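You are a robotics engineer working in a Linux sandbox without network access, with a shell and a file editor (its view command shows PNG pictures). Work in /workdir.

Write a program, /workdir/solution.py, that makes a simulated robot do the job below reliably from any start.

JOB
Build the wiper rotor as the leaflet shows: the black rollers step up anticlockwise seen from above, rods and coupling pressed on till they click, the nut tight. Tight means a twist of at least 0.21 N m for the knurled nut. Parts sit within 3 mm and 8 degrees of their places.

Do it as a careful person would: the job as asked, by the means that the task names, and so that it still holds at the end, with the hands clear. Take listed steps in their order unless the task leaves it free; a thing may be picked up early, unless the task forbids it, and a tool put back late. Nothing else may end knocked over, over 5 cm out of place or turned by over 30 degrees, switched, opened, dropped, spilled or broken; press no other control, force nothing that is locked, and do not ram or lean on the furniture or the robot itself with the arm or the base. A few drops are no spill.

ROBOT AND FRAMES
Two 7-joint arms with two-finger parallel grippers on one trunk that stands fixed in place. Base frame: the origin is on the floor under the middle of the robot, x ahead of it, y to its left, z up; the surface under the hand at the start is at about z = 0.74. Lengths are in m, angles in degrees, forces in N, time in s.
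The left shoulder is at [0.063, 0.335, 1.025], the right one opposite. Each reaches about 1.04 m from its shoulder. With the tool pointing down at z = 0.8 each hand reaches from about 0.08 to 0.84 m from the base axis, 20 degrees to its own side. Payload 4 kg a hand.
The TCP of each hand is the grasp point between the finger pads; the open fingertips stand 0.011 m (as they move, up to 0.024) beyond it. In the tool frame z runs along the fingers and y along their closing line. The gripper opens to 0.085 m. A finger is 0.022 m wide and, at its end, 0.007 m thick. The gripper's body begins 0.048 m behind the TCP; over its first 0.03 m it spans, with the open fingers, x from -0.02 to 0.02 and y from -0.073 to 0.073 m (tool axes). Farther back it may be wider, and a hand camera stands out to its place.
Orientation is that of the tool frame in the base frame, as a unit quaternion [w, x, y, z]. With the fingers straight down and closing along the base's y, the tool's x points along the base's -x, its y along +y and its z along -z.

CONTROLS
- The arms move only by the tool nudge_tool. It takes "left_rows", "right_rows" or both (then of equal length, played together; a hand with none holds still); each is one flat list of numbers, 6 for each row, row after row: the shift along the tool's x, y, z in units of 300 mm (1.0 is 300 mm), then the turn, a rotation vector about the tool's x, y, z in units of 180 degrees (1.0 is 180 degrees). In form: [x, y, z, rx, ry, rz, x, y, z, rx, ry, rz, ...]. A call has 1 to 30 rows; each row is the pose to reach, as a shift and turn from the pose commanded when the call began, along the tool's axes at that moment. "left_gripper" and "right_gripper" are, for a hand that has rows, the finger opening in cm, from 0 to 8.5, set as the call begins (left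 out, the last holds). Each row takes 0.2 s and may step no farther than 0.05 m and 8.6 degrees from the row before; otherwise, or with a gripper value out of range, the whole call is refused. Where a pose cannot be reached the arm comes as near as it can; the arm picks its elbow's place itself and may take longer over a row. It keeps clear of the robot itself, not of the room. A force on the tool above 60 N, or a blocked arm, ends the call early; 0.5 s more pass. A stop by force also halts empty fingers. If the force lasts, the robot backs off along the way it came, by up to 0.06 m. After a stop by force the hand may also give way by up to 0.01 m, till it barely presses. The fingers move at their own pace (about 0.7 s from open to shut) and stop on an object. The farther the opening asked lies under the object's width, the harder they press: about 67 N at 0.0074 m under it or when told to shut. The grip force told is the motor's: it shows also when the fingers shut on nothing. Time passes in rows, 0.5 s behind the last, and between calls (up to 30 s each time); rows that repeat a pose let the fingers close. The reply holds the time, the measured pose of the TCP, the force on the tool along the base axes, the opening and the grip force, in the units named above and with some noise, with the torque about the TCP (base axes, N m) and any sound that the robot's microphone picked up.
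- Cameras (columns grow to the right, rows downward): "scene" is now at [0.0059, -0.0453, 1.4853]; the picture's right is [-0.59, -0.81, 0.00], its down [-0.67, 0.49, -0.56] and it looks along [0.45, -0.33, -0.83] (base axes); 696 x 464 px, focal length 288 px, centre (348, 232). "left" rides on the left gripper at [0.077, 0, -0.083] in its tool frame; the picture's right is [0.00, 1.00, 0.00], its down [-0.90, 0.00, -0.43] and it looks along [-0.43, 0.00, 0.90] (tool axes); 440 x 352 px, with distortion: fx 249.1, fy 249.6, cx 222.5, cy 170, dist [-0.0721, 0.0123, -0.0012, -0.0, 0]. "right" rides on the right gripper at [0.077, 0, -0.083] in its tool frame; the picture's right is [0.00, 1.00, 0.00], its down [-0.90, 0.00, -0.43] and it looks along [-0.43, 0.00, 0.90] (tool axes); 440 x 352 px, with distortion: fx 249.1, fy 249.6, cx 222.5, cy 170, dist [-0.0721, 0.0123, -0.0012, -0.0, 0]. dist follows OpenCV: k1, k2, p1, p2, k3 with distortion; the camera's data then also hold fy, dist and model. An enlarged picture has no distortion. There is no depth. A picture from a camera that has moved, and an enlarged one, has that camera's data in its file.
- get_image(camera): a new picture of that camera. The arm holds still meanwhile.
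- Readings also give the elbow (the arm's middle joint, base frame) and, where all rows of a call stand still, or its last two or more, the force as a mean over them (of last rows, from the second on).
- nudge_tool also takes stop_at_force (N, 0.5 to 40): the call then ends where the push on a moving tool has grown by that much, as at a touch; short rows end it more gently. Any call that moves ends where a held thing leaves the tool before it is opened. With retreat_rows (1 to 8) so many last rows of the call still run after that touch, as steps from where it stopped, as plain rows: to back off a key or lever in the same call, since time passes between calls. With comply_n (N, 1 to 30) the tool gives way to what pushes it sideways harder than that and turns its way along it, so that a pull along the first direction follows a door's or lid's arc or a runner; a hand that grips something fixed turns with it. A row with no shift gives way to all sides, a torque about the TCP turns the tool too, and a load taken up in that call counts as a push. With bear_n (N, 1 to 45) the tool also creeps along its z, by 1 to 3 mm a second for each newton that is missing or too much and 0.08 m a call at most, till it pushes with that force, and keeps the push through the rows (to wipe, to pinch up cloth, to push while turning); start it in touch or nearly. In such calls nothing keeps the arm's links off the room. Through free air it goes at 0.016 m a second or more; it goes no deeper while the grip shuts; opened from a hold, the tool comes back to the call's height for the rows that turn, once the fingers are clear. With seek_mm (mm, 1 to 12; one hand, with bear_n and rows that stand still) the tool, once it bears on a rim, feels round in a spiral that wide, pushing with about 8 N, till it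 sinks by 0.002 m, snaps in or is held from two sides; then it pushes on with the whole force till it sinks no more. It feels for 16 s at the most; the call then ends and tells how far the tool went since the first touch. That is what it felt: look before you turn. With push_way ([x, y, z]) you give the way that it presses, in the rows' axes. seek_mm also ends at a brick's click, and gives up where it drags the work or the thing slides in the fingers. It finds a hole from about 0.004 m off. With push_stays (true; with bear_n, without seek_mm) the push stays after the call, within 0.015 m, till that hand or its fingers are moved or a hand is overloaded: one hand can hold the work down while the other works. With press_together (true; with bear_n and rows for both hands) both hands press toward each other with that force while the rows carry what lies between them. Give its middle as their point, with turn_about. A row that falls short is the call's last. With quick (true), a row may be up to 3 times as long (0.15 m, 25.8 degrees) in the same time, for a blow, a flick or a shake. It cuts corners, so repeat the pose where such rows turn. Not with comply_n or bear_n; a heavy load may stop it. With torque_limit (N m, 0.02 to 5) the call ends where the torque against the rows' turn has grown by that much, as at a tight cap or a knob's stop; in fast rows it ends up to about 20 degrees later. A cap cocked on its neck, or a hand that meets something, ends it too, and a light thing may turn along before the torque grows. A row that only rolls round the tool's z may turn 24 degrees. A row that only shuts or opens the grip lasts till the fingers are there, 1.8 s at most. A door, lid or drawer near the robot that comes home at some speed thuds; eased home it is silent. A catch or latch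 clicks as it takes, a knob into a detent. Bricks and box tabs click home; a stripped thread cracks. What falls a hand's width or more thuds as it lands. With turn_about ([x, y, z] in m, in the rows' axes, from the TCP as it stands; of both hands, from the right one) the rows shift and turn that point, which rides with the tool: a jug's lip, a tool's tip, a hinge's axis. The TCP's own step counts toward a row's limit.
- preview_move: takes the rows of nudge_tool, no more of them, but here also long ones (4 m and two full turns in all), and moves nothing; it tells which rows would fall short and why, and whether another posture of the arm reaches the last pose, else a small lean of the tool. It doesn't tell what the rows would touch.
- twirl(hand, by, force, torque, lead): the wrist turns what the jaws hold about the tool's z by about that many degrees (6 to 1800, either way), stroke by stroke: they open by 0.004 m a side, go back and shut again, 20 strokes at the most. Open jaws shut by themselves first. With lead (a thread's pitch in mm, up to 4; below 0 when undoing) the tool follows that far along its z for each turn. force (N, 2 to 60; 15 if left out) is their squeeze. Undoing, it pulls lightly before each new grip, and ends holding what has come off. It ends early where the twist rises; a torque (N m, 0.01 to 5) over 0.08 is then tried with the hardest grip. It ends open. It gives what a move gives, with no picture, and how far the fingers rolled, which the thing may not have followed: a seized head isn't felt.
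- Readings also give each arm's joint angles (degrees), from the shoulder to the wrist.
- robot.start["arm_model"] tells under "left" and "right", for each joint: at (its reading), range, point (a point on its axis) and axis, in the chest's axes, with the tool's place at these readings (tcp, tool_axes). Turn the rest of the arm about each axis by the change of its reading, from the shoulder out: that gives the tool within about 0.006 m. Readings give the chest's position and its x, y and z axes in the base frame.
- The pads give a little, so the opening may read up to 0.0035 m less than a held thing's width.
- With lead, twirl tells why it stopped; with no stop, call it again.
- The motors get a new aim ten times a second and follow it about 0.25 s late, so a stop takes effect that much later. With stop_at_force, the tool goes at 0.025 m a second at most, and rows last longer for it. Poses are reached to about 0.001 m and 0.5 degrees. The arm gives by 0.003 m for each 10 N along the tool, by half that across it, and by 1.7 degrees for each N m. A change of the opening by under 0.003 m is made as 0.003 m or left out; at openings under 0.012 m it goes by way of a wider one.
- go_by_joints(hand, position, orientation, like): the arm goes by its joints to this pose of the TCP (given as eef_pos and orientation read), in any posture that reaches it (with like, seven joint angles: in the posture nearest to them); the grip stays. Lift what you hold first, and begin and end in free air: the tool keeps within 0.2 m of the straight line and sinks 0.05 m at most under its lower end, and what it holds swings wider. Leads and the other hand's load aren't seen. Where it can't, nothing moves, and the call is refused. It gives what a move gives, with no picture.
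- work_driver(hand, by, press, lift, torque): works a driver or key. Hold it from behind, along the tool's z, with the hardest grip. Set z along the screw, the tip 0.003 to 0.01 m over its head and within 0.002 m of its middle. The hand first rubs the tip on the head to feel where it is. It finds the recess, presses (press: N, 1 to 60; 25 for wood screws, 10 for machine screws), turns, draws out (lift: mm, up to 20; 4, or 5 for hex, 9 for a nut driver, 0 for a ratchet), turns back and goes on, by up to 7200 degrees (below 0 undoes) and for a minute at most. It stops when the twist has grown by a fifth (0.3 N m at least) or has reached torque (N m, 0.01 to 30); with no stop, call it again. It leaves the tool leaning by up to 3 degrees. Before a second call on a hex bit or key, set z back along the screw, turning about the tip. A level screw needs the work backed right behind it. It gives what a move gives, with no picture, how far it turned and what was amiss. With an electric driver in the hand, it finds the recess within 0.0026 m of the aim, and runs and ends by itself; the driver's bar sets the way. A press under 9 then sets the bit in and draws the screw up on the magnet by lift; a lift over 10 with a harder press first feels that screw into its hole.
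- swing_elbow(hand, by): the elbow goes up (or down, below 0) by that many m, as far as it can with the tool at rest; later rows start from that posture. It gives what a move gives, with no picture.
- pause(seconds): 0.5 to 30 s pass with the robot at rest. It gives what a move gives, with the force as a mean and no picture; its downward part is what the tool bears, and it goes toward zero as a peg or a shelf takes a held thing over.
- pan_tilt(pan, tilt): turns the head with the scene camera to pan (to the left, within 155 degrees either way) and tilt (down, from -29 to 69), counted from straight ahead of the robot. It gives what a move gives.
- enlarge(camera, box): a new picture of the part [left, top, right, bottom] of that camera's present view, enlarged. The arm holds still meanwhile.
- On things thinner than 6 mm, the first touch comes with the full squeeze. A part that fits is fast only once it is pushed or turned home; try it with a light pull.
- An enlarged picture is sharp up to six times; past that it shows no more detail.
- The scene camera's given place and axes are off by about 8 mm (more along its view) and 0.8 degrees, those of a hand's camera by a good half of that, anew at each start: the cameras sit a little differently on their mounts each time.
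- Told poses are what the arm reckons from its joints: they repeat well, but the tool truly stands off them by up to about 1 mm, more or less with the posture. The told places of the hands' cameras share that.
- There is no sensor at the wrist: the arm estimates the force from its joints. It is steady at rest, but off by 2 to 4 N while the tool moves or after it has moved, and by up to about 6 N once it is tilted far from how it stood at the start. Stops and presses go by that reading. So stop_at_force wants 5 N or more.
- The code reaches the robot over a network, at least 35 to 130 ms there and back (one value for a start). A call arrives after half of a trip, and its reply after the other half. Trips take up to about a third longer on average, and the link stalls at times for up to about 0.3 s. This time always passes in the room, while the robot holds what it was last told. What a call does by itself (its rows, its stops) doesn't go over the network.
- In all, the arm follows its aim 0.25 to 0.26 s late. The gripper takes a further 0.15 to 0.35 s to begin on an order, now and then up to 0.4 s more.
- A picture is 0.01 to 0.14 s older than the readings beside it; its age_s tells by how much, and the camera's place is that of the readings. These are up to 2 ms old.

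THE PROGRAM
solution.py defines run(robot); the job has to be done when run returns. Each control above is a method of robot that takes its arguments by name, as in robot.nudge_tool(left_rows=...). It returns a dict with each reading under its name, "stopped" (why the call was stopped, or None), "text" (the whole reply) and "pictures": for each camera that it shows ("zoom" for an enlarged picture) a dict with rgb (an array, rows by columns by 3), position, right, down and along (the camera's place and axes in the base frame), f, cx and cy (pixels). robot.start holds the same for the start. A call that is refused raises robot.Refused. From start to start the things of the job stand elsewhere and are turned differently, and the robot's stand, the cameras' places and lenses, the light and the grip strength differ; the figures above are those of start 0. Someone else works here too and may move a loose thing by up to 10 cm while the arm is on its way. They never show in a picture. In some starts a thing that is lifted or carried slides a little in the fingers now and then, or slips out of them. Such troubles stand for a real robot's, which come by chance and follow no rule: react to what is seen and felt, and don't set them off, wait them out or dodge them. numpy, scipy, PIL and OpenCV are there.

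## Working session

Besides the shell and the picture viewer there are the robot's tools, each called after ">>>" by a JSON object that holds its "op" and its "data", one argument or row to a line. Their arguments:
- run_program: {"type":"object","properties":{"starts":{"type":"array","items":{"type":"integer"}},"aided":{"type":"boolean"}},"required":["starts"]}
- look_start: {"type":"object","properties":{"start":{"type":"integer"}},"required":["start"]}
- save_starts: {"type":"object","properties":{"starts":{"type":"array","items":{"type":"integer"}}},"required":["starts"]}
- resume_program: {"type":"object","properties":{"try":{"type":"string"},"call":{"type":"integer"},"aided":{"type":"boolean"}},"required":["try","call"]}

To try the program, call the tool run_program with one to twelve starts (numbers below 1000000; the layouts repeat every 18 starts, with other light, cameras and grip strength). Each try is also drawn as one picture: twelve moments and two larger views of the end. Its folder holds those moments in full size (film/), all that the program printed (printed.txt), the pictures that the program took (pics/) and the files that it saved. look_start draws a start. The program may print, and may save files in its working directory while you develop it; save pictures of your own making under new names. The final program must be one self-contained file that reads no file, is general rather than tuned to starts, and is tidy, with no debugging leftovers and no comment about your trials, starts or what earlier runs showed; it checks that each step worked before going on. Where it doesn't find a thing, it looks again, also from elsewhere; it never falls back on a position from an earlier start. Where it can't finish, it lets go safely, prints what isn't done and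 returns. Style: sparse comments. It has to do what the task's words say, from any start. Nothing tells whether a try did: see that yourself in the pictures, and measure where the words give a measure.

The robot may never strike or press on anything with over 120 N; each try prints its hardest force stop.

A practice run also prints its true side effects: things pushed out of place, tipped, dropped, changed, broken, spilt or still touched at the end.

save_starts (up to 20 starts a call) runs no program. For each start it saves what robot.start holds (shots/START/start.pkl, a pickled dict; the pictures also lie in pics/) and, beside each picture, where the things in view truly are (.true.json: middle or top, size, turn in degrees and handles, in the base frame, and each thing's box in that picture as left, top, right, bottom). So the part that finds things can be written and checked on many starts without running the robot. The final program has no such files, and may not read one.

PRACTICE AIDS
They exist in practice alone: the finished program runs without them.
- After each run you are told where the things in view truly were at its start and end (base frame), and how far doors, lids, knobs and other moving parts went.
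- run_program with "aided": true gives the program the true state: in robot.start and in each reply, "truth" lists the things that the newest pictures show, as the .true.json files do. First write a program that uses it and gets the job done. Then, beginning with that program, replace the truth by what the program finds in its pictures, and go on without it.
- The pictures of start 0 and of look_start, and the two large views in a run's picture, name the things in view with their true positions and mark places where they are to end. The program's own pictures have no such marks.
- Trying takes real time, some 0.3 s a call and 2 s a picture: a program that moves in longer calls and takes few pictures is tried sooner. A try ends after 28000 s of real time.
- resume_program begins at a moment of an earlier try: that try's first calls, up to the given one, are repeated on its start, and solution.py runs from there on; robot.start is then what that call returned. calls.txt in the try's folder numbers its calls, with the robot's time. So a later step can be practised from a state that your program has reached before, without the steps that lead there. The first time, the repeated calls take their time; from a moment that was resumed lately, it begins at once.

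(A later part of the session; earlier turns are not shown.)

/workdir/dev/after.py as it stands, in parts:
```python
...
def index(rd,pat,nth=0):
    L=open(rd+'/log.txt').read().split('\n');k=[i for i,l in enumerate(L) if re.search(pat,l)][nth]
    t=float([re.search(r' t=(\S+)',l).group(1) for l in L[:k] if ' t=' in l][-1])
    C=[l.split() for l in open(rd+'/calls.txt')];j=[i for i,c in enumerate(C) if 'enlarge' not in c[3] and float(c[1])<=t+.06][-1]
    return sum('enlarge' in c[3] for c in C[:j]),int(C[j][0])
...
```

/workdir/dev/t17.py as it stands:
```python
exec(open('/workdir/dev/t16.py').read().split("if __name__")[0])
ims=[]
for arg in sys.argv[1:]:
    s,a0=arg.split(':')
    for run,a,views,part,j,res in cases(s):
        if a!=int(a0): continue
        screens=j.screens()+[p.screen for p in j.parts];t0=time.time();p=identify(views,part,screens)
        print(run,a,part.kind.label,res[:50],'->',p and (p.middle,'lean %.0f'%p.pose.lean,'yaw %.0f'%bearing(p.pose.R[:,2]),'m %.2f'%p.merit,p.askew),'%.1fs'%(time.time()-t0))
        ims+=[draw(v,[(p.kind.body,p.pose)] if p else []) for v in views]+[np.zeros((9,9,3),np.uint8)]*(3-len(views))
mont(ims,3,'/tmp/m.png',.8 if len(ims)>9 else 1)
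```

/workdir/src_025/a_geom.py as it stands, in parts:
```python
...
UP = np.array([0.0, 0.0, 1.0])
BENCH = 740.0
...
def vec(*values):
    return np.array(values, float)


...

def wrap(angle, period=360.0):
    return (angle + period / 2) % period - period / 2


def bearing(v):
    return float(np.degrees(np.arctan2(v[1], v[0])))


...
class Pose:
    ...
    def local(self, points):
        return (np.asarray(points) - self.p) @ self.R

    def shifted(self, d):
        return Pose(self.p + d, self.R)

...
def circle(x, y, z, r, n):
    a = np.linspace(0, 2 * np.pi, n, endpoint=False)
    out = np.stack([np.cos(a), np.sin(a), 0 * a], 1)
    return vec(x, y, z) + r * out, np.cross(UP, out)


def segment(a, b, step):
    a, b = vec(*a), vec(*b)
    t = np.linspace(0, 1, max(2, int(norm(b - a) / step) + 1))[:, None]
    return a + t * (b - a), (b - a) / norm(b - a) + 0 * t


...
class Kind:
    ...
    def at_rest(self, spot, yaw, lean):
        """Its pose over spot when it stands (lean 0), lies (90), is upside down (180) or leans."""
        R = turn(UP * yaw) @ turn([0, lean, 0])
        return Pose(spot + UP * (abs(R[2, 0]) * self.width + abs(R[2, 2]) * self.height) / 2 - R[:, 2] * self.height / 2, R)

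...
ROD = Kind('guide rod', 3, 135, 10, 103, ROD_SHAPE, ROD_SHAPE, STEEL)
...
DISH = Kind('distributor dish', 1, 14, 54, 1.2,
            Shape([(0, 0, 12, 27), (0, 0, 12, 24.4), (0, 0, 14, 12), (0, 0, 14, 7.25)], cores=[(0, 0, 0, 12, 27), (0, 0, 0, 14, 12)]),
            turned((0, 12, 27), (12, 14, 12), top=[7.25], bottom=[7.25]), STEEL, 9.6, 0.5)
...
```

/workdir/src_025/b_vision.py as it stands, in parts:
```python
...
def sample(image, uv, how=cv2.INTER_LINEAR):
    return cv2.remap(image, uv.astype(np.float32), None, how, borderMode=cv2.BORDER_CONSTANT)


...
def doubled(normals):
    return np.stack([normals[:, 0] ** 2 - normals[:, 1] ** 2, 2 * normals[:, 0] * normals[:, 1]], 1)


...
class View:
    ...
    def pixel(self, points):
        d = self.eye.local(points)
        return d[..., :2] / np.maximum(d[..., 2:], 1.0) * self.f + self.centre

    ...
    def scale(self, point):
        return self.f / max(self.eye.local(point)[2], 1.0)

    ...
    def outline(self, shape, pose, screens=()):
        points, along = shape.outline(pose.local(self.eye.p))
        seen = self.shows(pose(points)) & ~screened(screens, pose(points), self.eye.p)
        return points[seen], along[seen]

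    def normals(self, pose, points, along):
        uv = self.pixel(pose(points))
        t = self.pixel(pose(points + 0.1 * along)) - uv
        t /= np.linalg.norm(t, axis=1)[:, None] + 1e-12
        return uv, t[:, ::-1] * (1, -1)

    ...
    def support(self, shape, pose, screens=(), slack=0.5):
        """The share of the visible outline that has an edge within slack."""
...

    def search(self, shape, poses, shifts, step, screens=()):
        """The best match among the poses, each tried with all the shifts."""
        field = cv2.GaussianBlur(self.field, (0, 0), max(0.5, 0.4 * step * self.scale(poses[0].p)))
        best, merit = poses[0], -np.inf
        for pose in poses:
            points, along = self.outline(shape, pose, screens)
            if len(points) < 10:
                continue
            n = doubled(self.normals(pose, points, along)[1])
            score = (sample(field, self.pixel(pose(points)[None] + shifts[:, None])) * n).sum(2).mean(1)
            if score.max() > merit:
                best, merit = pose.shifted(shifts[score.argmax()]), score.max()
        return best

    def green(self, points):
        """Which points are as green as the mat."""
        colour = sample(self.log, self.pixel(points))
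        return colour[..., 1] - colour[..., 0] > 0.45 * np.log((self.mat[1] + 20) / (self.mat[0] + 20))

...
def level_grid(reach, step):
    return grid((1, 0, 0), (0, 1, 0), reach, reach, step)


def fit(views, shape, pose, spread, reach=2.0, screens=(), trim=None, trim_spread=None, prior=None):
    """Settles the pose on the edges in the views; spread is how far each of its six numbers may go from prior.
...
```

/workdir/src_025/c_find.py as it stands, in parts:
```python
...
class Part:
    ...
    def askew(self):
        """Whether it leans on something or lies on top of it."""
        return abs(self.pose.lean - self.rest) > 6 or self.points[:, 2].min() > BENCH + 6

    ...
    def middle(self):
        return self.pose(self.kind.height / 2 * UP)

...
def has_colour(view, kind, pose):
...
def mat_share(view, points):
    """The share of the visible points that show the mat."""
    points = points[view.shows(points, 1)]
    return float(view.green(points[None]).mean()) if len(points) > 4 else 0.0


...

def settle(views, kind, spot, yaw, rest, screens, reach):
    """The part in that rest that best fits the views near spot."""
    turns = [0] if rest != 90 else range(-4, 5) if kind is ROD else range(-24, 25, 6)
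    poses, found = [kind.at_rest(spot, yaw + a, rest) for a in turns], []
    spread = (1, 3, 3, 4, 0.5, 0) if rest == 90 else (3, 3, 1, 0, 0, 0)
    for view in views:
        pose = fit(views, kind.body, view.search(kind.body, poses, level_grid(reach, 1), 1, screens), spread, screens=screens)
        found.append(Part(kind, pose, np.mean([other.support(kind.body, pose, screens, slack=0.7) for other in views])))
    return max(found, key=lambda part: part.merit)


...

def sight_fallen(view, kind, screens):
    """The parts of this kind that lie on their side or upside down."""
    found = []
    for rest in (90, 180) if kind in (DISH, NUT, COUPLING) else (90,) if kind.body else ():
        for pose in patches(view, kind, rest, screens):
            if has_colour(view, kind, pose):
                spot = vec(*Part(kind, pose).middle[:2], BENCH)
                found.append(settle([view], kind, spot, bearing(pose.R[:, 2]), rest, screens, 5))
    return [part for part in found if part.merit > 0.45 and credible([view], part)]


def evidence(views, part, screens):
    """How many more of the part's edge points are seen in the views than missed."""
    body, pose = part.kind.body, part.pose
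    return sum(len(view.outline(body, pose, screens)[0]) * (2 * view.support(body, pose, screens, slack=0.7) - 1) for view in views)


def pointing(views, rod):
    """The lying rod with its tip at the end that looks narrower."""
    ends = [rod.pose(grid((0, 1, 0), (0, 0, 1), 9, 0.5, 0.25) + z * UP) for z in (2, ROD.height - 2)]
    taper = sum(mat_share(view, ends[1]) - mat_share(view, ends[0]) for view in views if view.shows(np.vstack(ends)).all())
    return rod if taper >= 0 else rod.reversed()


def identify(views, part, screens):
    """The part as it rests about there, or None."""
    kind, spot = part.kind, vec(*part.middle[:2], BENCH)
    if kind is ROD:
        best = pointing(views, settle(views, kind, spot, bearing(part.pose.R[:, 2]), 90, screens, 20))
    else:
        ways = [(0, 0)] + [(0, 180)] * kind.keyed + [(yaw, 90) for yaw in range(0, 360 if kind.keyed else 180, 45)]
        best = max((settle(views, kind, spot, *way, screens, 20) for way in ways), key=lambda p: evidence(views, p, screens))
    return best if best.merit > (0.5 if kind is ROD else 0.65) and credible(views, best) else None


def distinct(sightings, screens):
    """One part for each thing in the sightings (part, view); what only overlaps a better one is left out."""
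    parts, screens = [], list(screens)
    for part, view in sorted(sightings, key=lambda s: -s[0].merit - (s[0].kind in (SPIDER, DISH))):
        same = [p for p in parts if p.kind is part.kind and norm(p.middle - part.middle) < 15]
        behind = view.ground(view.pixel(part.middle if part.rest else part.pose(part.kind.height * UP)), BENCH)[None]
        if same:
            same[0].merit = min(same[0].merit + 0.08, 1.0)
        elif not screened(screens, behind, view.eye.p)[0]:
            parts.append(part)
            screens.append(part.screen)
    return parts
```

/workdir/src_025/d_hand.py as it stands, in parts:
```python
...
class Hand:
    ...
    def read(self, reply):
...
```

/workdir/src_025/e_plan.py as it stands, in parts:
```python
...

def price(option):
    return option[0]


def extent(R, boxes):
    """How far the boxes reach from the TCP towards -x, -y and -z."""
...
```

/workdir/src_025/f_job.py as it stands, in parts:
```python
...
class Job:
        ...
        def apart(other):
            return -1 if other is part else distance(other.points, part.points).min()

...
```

View /tmp/m.png

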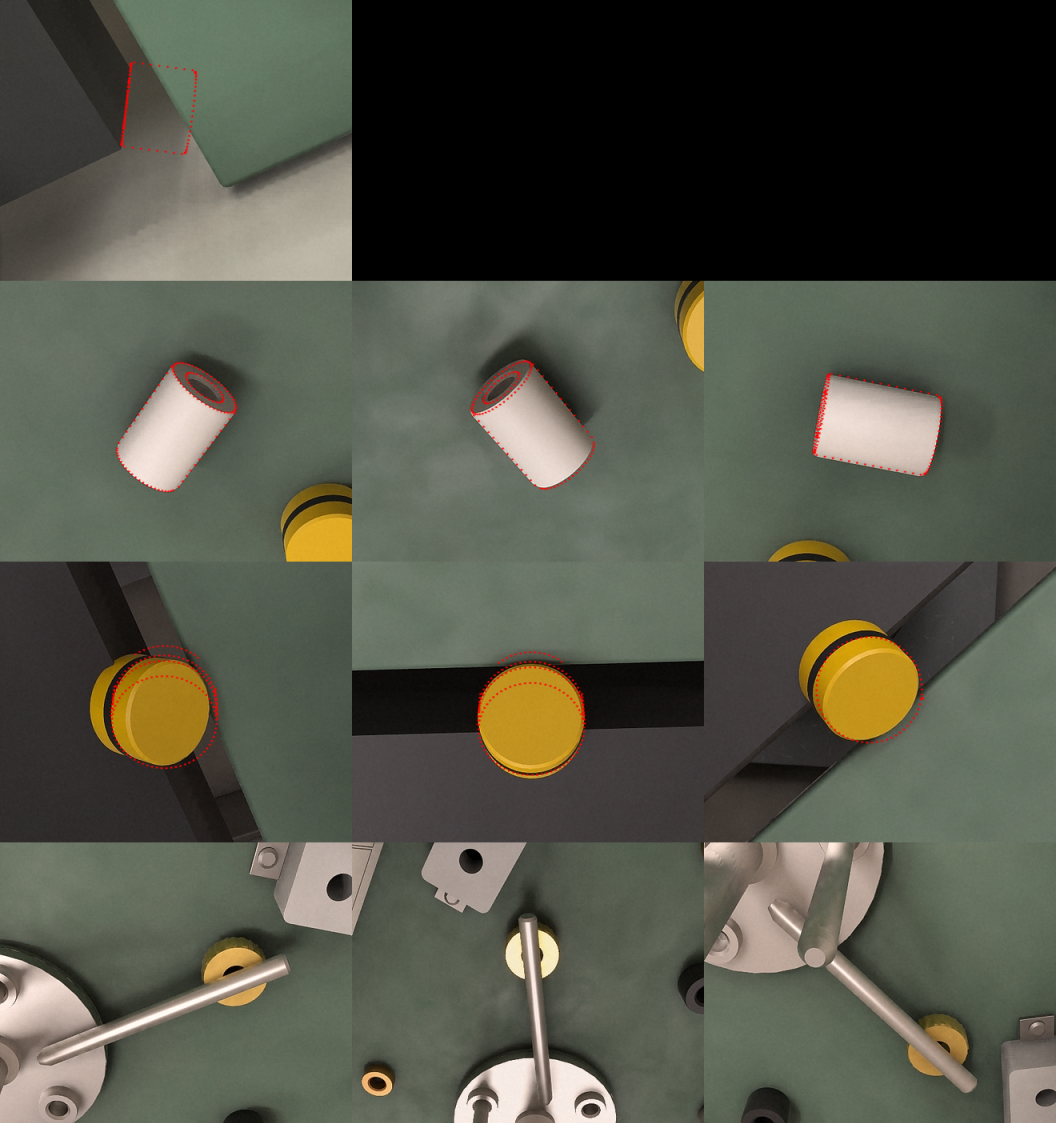

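```bash
cd /workdir && python - <<'E'
import re
p='src/b_vision.py';s=open(p).read()
old=s[s.index("    def search(self, shape, poses, shifts, step, screens=()):"):s.index("    def green(self, points):")]
new='''    def covered(self, screens):
        """Which pixels show any of the screens, the rotor's disc apart."""
        mask = np.zeros(self.rgb.shape[:2], np.uint8)
        for shape, pose in screens:
            for x, y, z0, z1, r in shape.walls + shape.cores:
                rims = pose(np.vstack([circle(x, y, z, r + 1, 16)[0] for z in (z0, z1)]))
                if r < 50:
                    cv2.fillConvexPoly(mask, cv2.convexHull(np.clip(self.pixel(rims), -3000, 3000).astype(np.int32)), 1)
        return mask > 0

    def blurred(self, step, point, masked=()):
        """The edge field, softened for a search in such steps, without the edges of the masked things."""
        return cv2.GaussianBlur(self.field * ~self.covered(masked)[..., None], (0, 0), max(0.5, 0.4 * step * self.scale(point)))

    def scores(self, field, pose, points, along, shifts):
        """How well the outline matches the field at each of the shifts."""
        n = doubled(self.normals(pose, points, along)[1])
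        return (sample(field, self.pixel(pose(points)[None] + shifts[:, None])) * n).sum(2).mean(1)

    def search(self, shape, poses, shifts, step, screens=(), masked=()):
        """The best match among the poses, each tried with all the shifts."""
        field, best, merit = self.blurred(step, poses[0].p, masked), poses[0], -np.inf
        for pose in poses:
            points, along = self.outline(shape, pose, screens)
            if len(points) < 10:
                continue
            score = self.scores(field, pose, points, along, shifts)
            if score.max() > merit:
                best, merit = pose.shifted(shifts[score.argmax()]), score.max()
        return best

'''
s=s.replace(old,new);open(p,'w').write(s)

p='src/c_find.py';s=open(p).read()
old=s[s.index("def settle("):s.index("def sight_fallen(")]
new='''def rated(views, kind, pose, screens):
    return Part(kind, pose, np.mean([view.support(kind.body, pose, screens, slack=0.7) for view in views]))


def settle(views, kind, spot, yaw, rest, screens, reach):
    """The part in that rest that best fits the views near spot."""
    turns = [0] if rest != 90 else range(-4, 5) if kind is ROD else range(-24, 25, 6)
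    poses, shifts = [kind.at_rest(spot, yaw + a, rest) for a in turns], level_grid(reach, 1)
    spread = (1, 3, 3, 4, 0.5, 0) if rest == 90 else (3, 3, 1, 0, 0, 0)
    starts = [view.search(kind.body, poses, shifts, 1, screens, screens if reach > 20 else ()) for view in views]
    found = [rated(views, kind, fit(views, kind.body, start, spread, screens=screens), screens) for start in starts]
    return max(found, key=lambda part: part.merit)


def settle_askew(views, kind, spot, yaw, screens):
    """The part that best fits all the views near spot, at any lean and height."""
    if kind is ROD:
        ways = product(yaw + np.arange(-14, 15, 2), range(66, 115, 4))
    else:
        ways = [(yaw, lean) for lean in range(0, 181 if kind.keyed else 91, 15)
                for yaw in np.arange(0, 360, 15 / max(np.sin(np.radians(lean)), 0.04))]
    shifts = np.vstack([level_grid(24, 3) + z * UP for z in range(-15, 28, 3)])
    fields, starts = [view.blurred(3, spot, screens) for view in views], []
    for pose in (kind.at_rest(spot, *way) for way in ways):
        score = 0
        for view, field in zip(views, fields):
            points, along = kind.body.outline(pose.local(view.eye.p))
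            every = 1 + len(points) // 70
            score += view.scores(field, pose, points[::every], along[::every], shifts)
        starts.append((-score.max(), pose.shifted(shifts[score.argmax()])))
    poses = [fit(views, kind.body, pose, (3, 3, 3, 8, 8, 0), 2.5, screens) for _, pose in sorted(starts, key=price)[:8]]
    return max((rated(views, kind, pose, screens) for pose in poses), key=lambda part: evidence(views, part, screens))


def credible(views, part):
    """Whether it has its colour; a lying rod must have mat on both sides, or any straight edge would pass for one."""
    sides = [part.pose(segment((0, y, 0), (0, y, ROD.height), 4)[0]) for y in (-11, 11) if part.kind is ROD and part.rest]
    return any(has_colour(view, part.kind, part.pose) for view in views) \\
        and all(max(mat_share(view, side) for view in views) > 0.25 for side in sides)


'''
s=s.replace(old,new)
old=s[s.index("def identify("):s.index("def distinct(")]
new='''def identify(views, part, screens):
    """The part as it rests about there, or None."""
    kind, spot, yaw = part.kind, vec(*part.middle[:2], BENCH), bearing(part.pose.R[:, 2])
    if kind is ROD:
        best = settle(views, kind, spot, yaw, part.rest, screens, 20 if part.rest else 60)
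    else:
        ways = [(0, 0)] + [(0, 180)] * kind.keyed + [(yaw, 90) for yaw in range(0, 360 if kind.keyed else 180, 45)]
        best = max((settle(views, kind, spot, *way, screens, 20) for way in ways), key=lambda p: evidence(views, p, screens))
    if best.merit < 0.85 and len(views) > 1 and (kind is not ROD or part.rest):
        other = settle_askew(views, kind, spot, yaw, screens)
        best = other if other.askew and other.merit > best.merit + 0.04 else best
    if best.merit > (0.6 if kind in (ROD, DISH) else 0.7) + 0.1 * (len(views) == 1) and credible(views, best):
        return pointing(views, best) if kind is ROD and best.rest else best
    return None


'''
s=s.replace(old,new)
s=s.replace("""        return abs(self.pose.lean - self.rest) > 6 or self.points[:, 2].min() > BENCH + 6""","""        return abs(self.pose.lean - self.rest) > 6 or abs(self.points[:, 2].min() - BENCH) > 6""")
open(p,'w').write(s)
p='src/e_plan.py';s=open(p).read()
s=s.replace('''def price(option):
    return option[0]


''','');open(p,'w').write(s)
p='src/a_geom.py';s=open(p).read()
s=s.replace('''def wrap(angle''','''def price(option):
    return option[0]


def wrap(angle''');open(p,'w').write(s)
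E
python dev/t17.py 026_start11:257 026_start0:143 026_start0:351 026_start12:55 026_start12:186 026_start6:65
```

```text
026_start11 257 black roller (90, array([ 182.3, -450.3,  752.9]), 144, 90) -> None 0.7s
026_start0 143 white roller (90, array([ 359.4, -216.9,  752.4]), -12, 90) -> (array([ 359.43, -216.93,  752.42]), 'lean 90', 'yaw -12', 'm 0.81', np.False_) 9.0s
026_start0 351 coupling (0, array([174.5, -24.4, 749.6]), -44, 0) -> (array([169.55, -24.75, 746.93]), 'lean 44', 'yaw -1', 'm 0.97', True) 18.0s
026_start12 55 guide rod None -> (array([ 598.28, -220.24,  759.39]), 'lean 86', 'yaw -54', 'm 0.81', np.True_) 8.8s
026_start12 186 guide rod None -> (array([ 598.29, -220.08,  760.1 ]), 'lean 86', 'yaw -54', 'm 0.83', np.True_) 9.5s
026_start6 65 guide rod (90, array([476. , 274.9, 744.2]), -90, 90) -> None 9.7s
```

View /tmp/m.png

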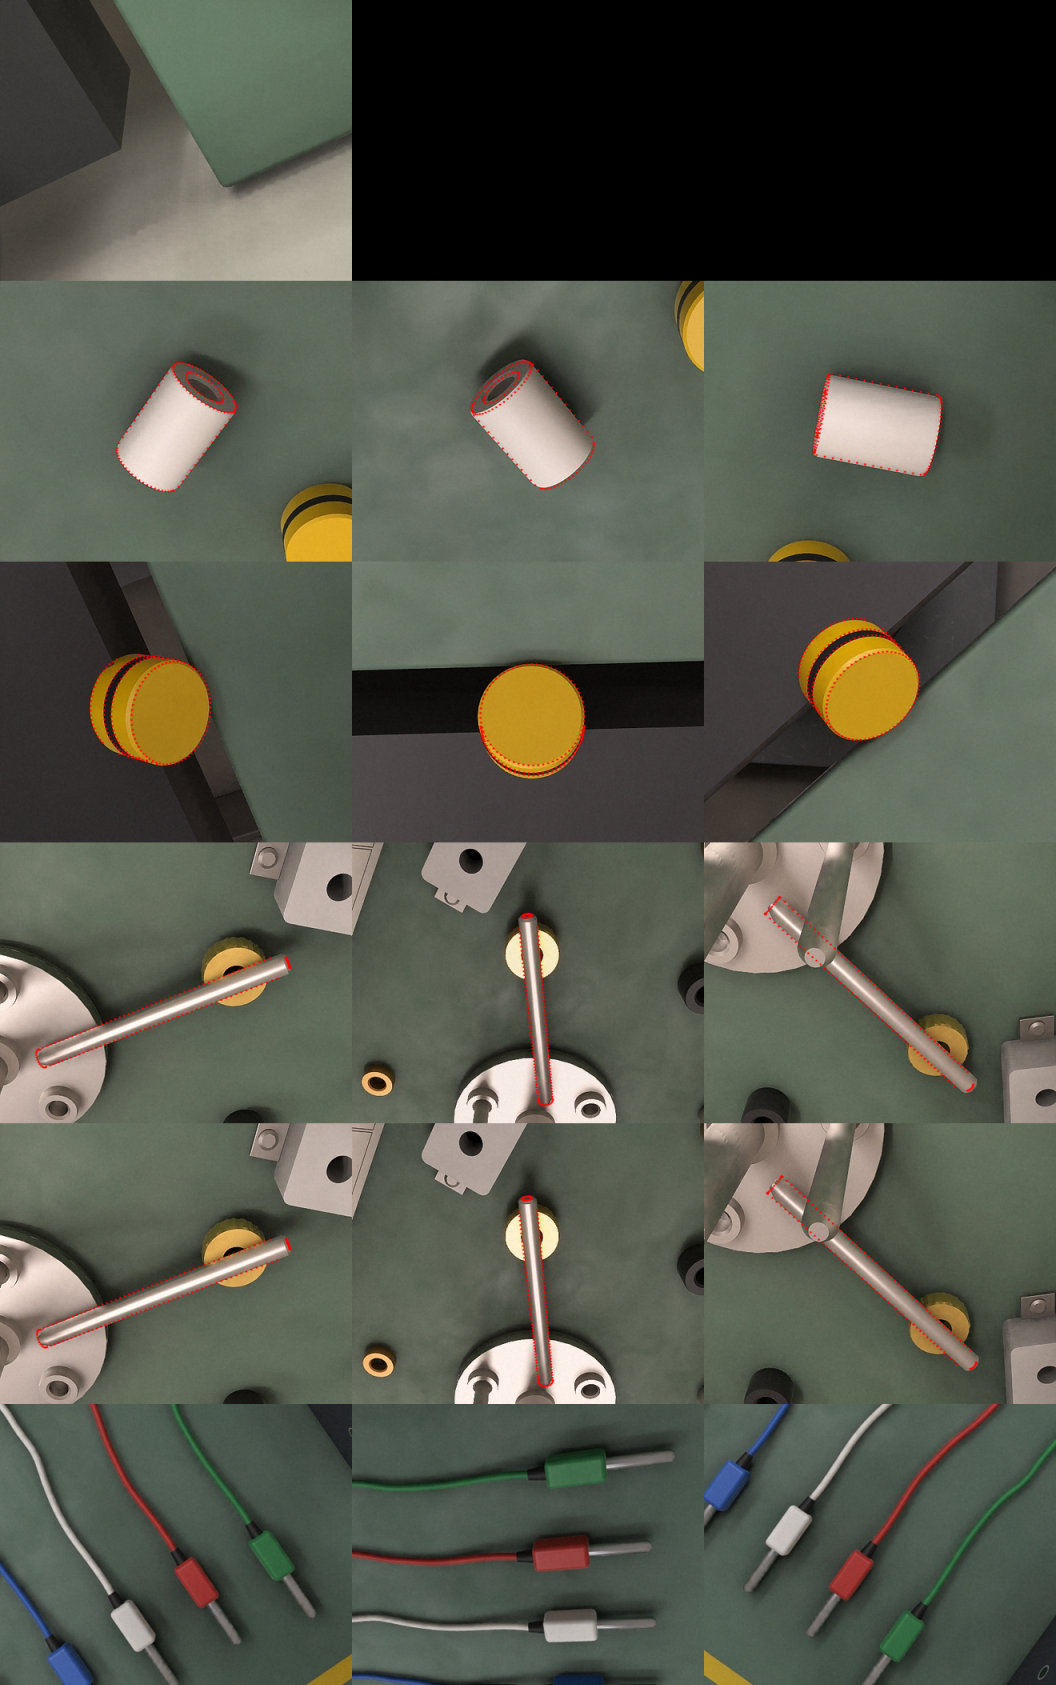

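```bash
cd /workdir; wc -l src/*.py; ls dev runs | head -120
```

```text
  259 src/a_geom.py
  244 src/b_vision.py
  242 src/c_find.py
  183 src/d_hand.py
  161 src/e_plan.py
  824 src/f_job.py
 1913 total
dev:
after.py
base.py
build.sh
cal4.npy
debug.py
e1.py
e2.py
e3.py
e4.py
e5.py
e6.py
e7.py
e8.py
e9.py
full.py
ik.py
kin.py
load.py
mc.py
mm.sh
mock.py
mont.py
multi.sh
resume.py
slips.py
stress.py
t1.py
t10.py
t11.py
t12.py
t13.py
t14.py
t15.py
t16.py
t17.py
t2.py
t3.py
t4.py
t5.py
t6.py
t7.py
t8.py
t9.py
v0.py
x1.py
x2.py

runs:
002_start1
003_start4
004_start4
005_start0
005_start1
005_start12
005_start13
005_start17
005_start2
005_start5
005_start8
006_start0
006_start1
006_start15
006_start4
007_start4
008_start2
008_start22
008_start5
009_start2
009_start4
009_start5
010_start2
011_start2
012_start2
013_start0
013_start1
013_start13
013_start15
013_start4
013_start8
014_start0
014_start1
014_start14
014_start15
014_start4
014_start8
015_start8
016_start8
017_start0
017_start1
017_start15
017_start3
017_start4
017_start6
018_start0
018_start1
018_start10
018_start4
018_start7
018_start9
019_start11
019_start12
019_start2
020_start1
020_start13
020_start4
020_start5
020_start7
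020_start9
021_start1
021_start11
021_start12
021_start13
021_start16
021_start17
021_start19
021_start20
021_start23
021_start25
021_start31
```

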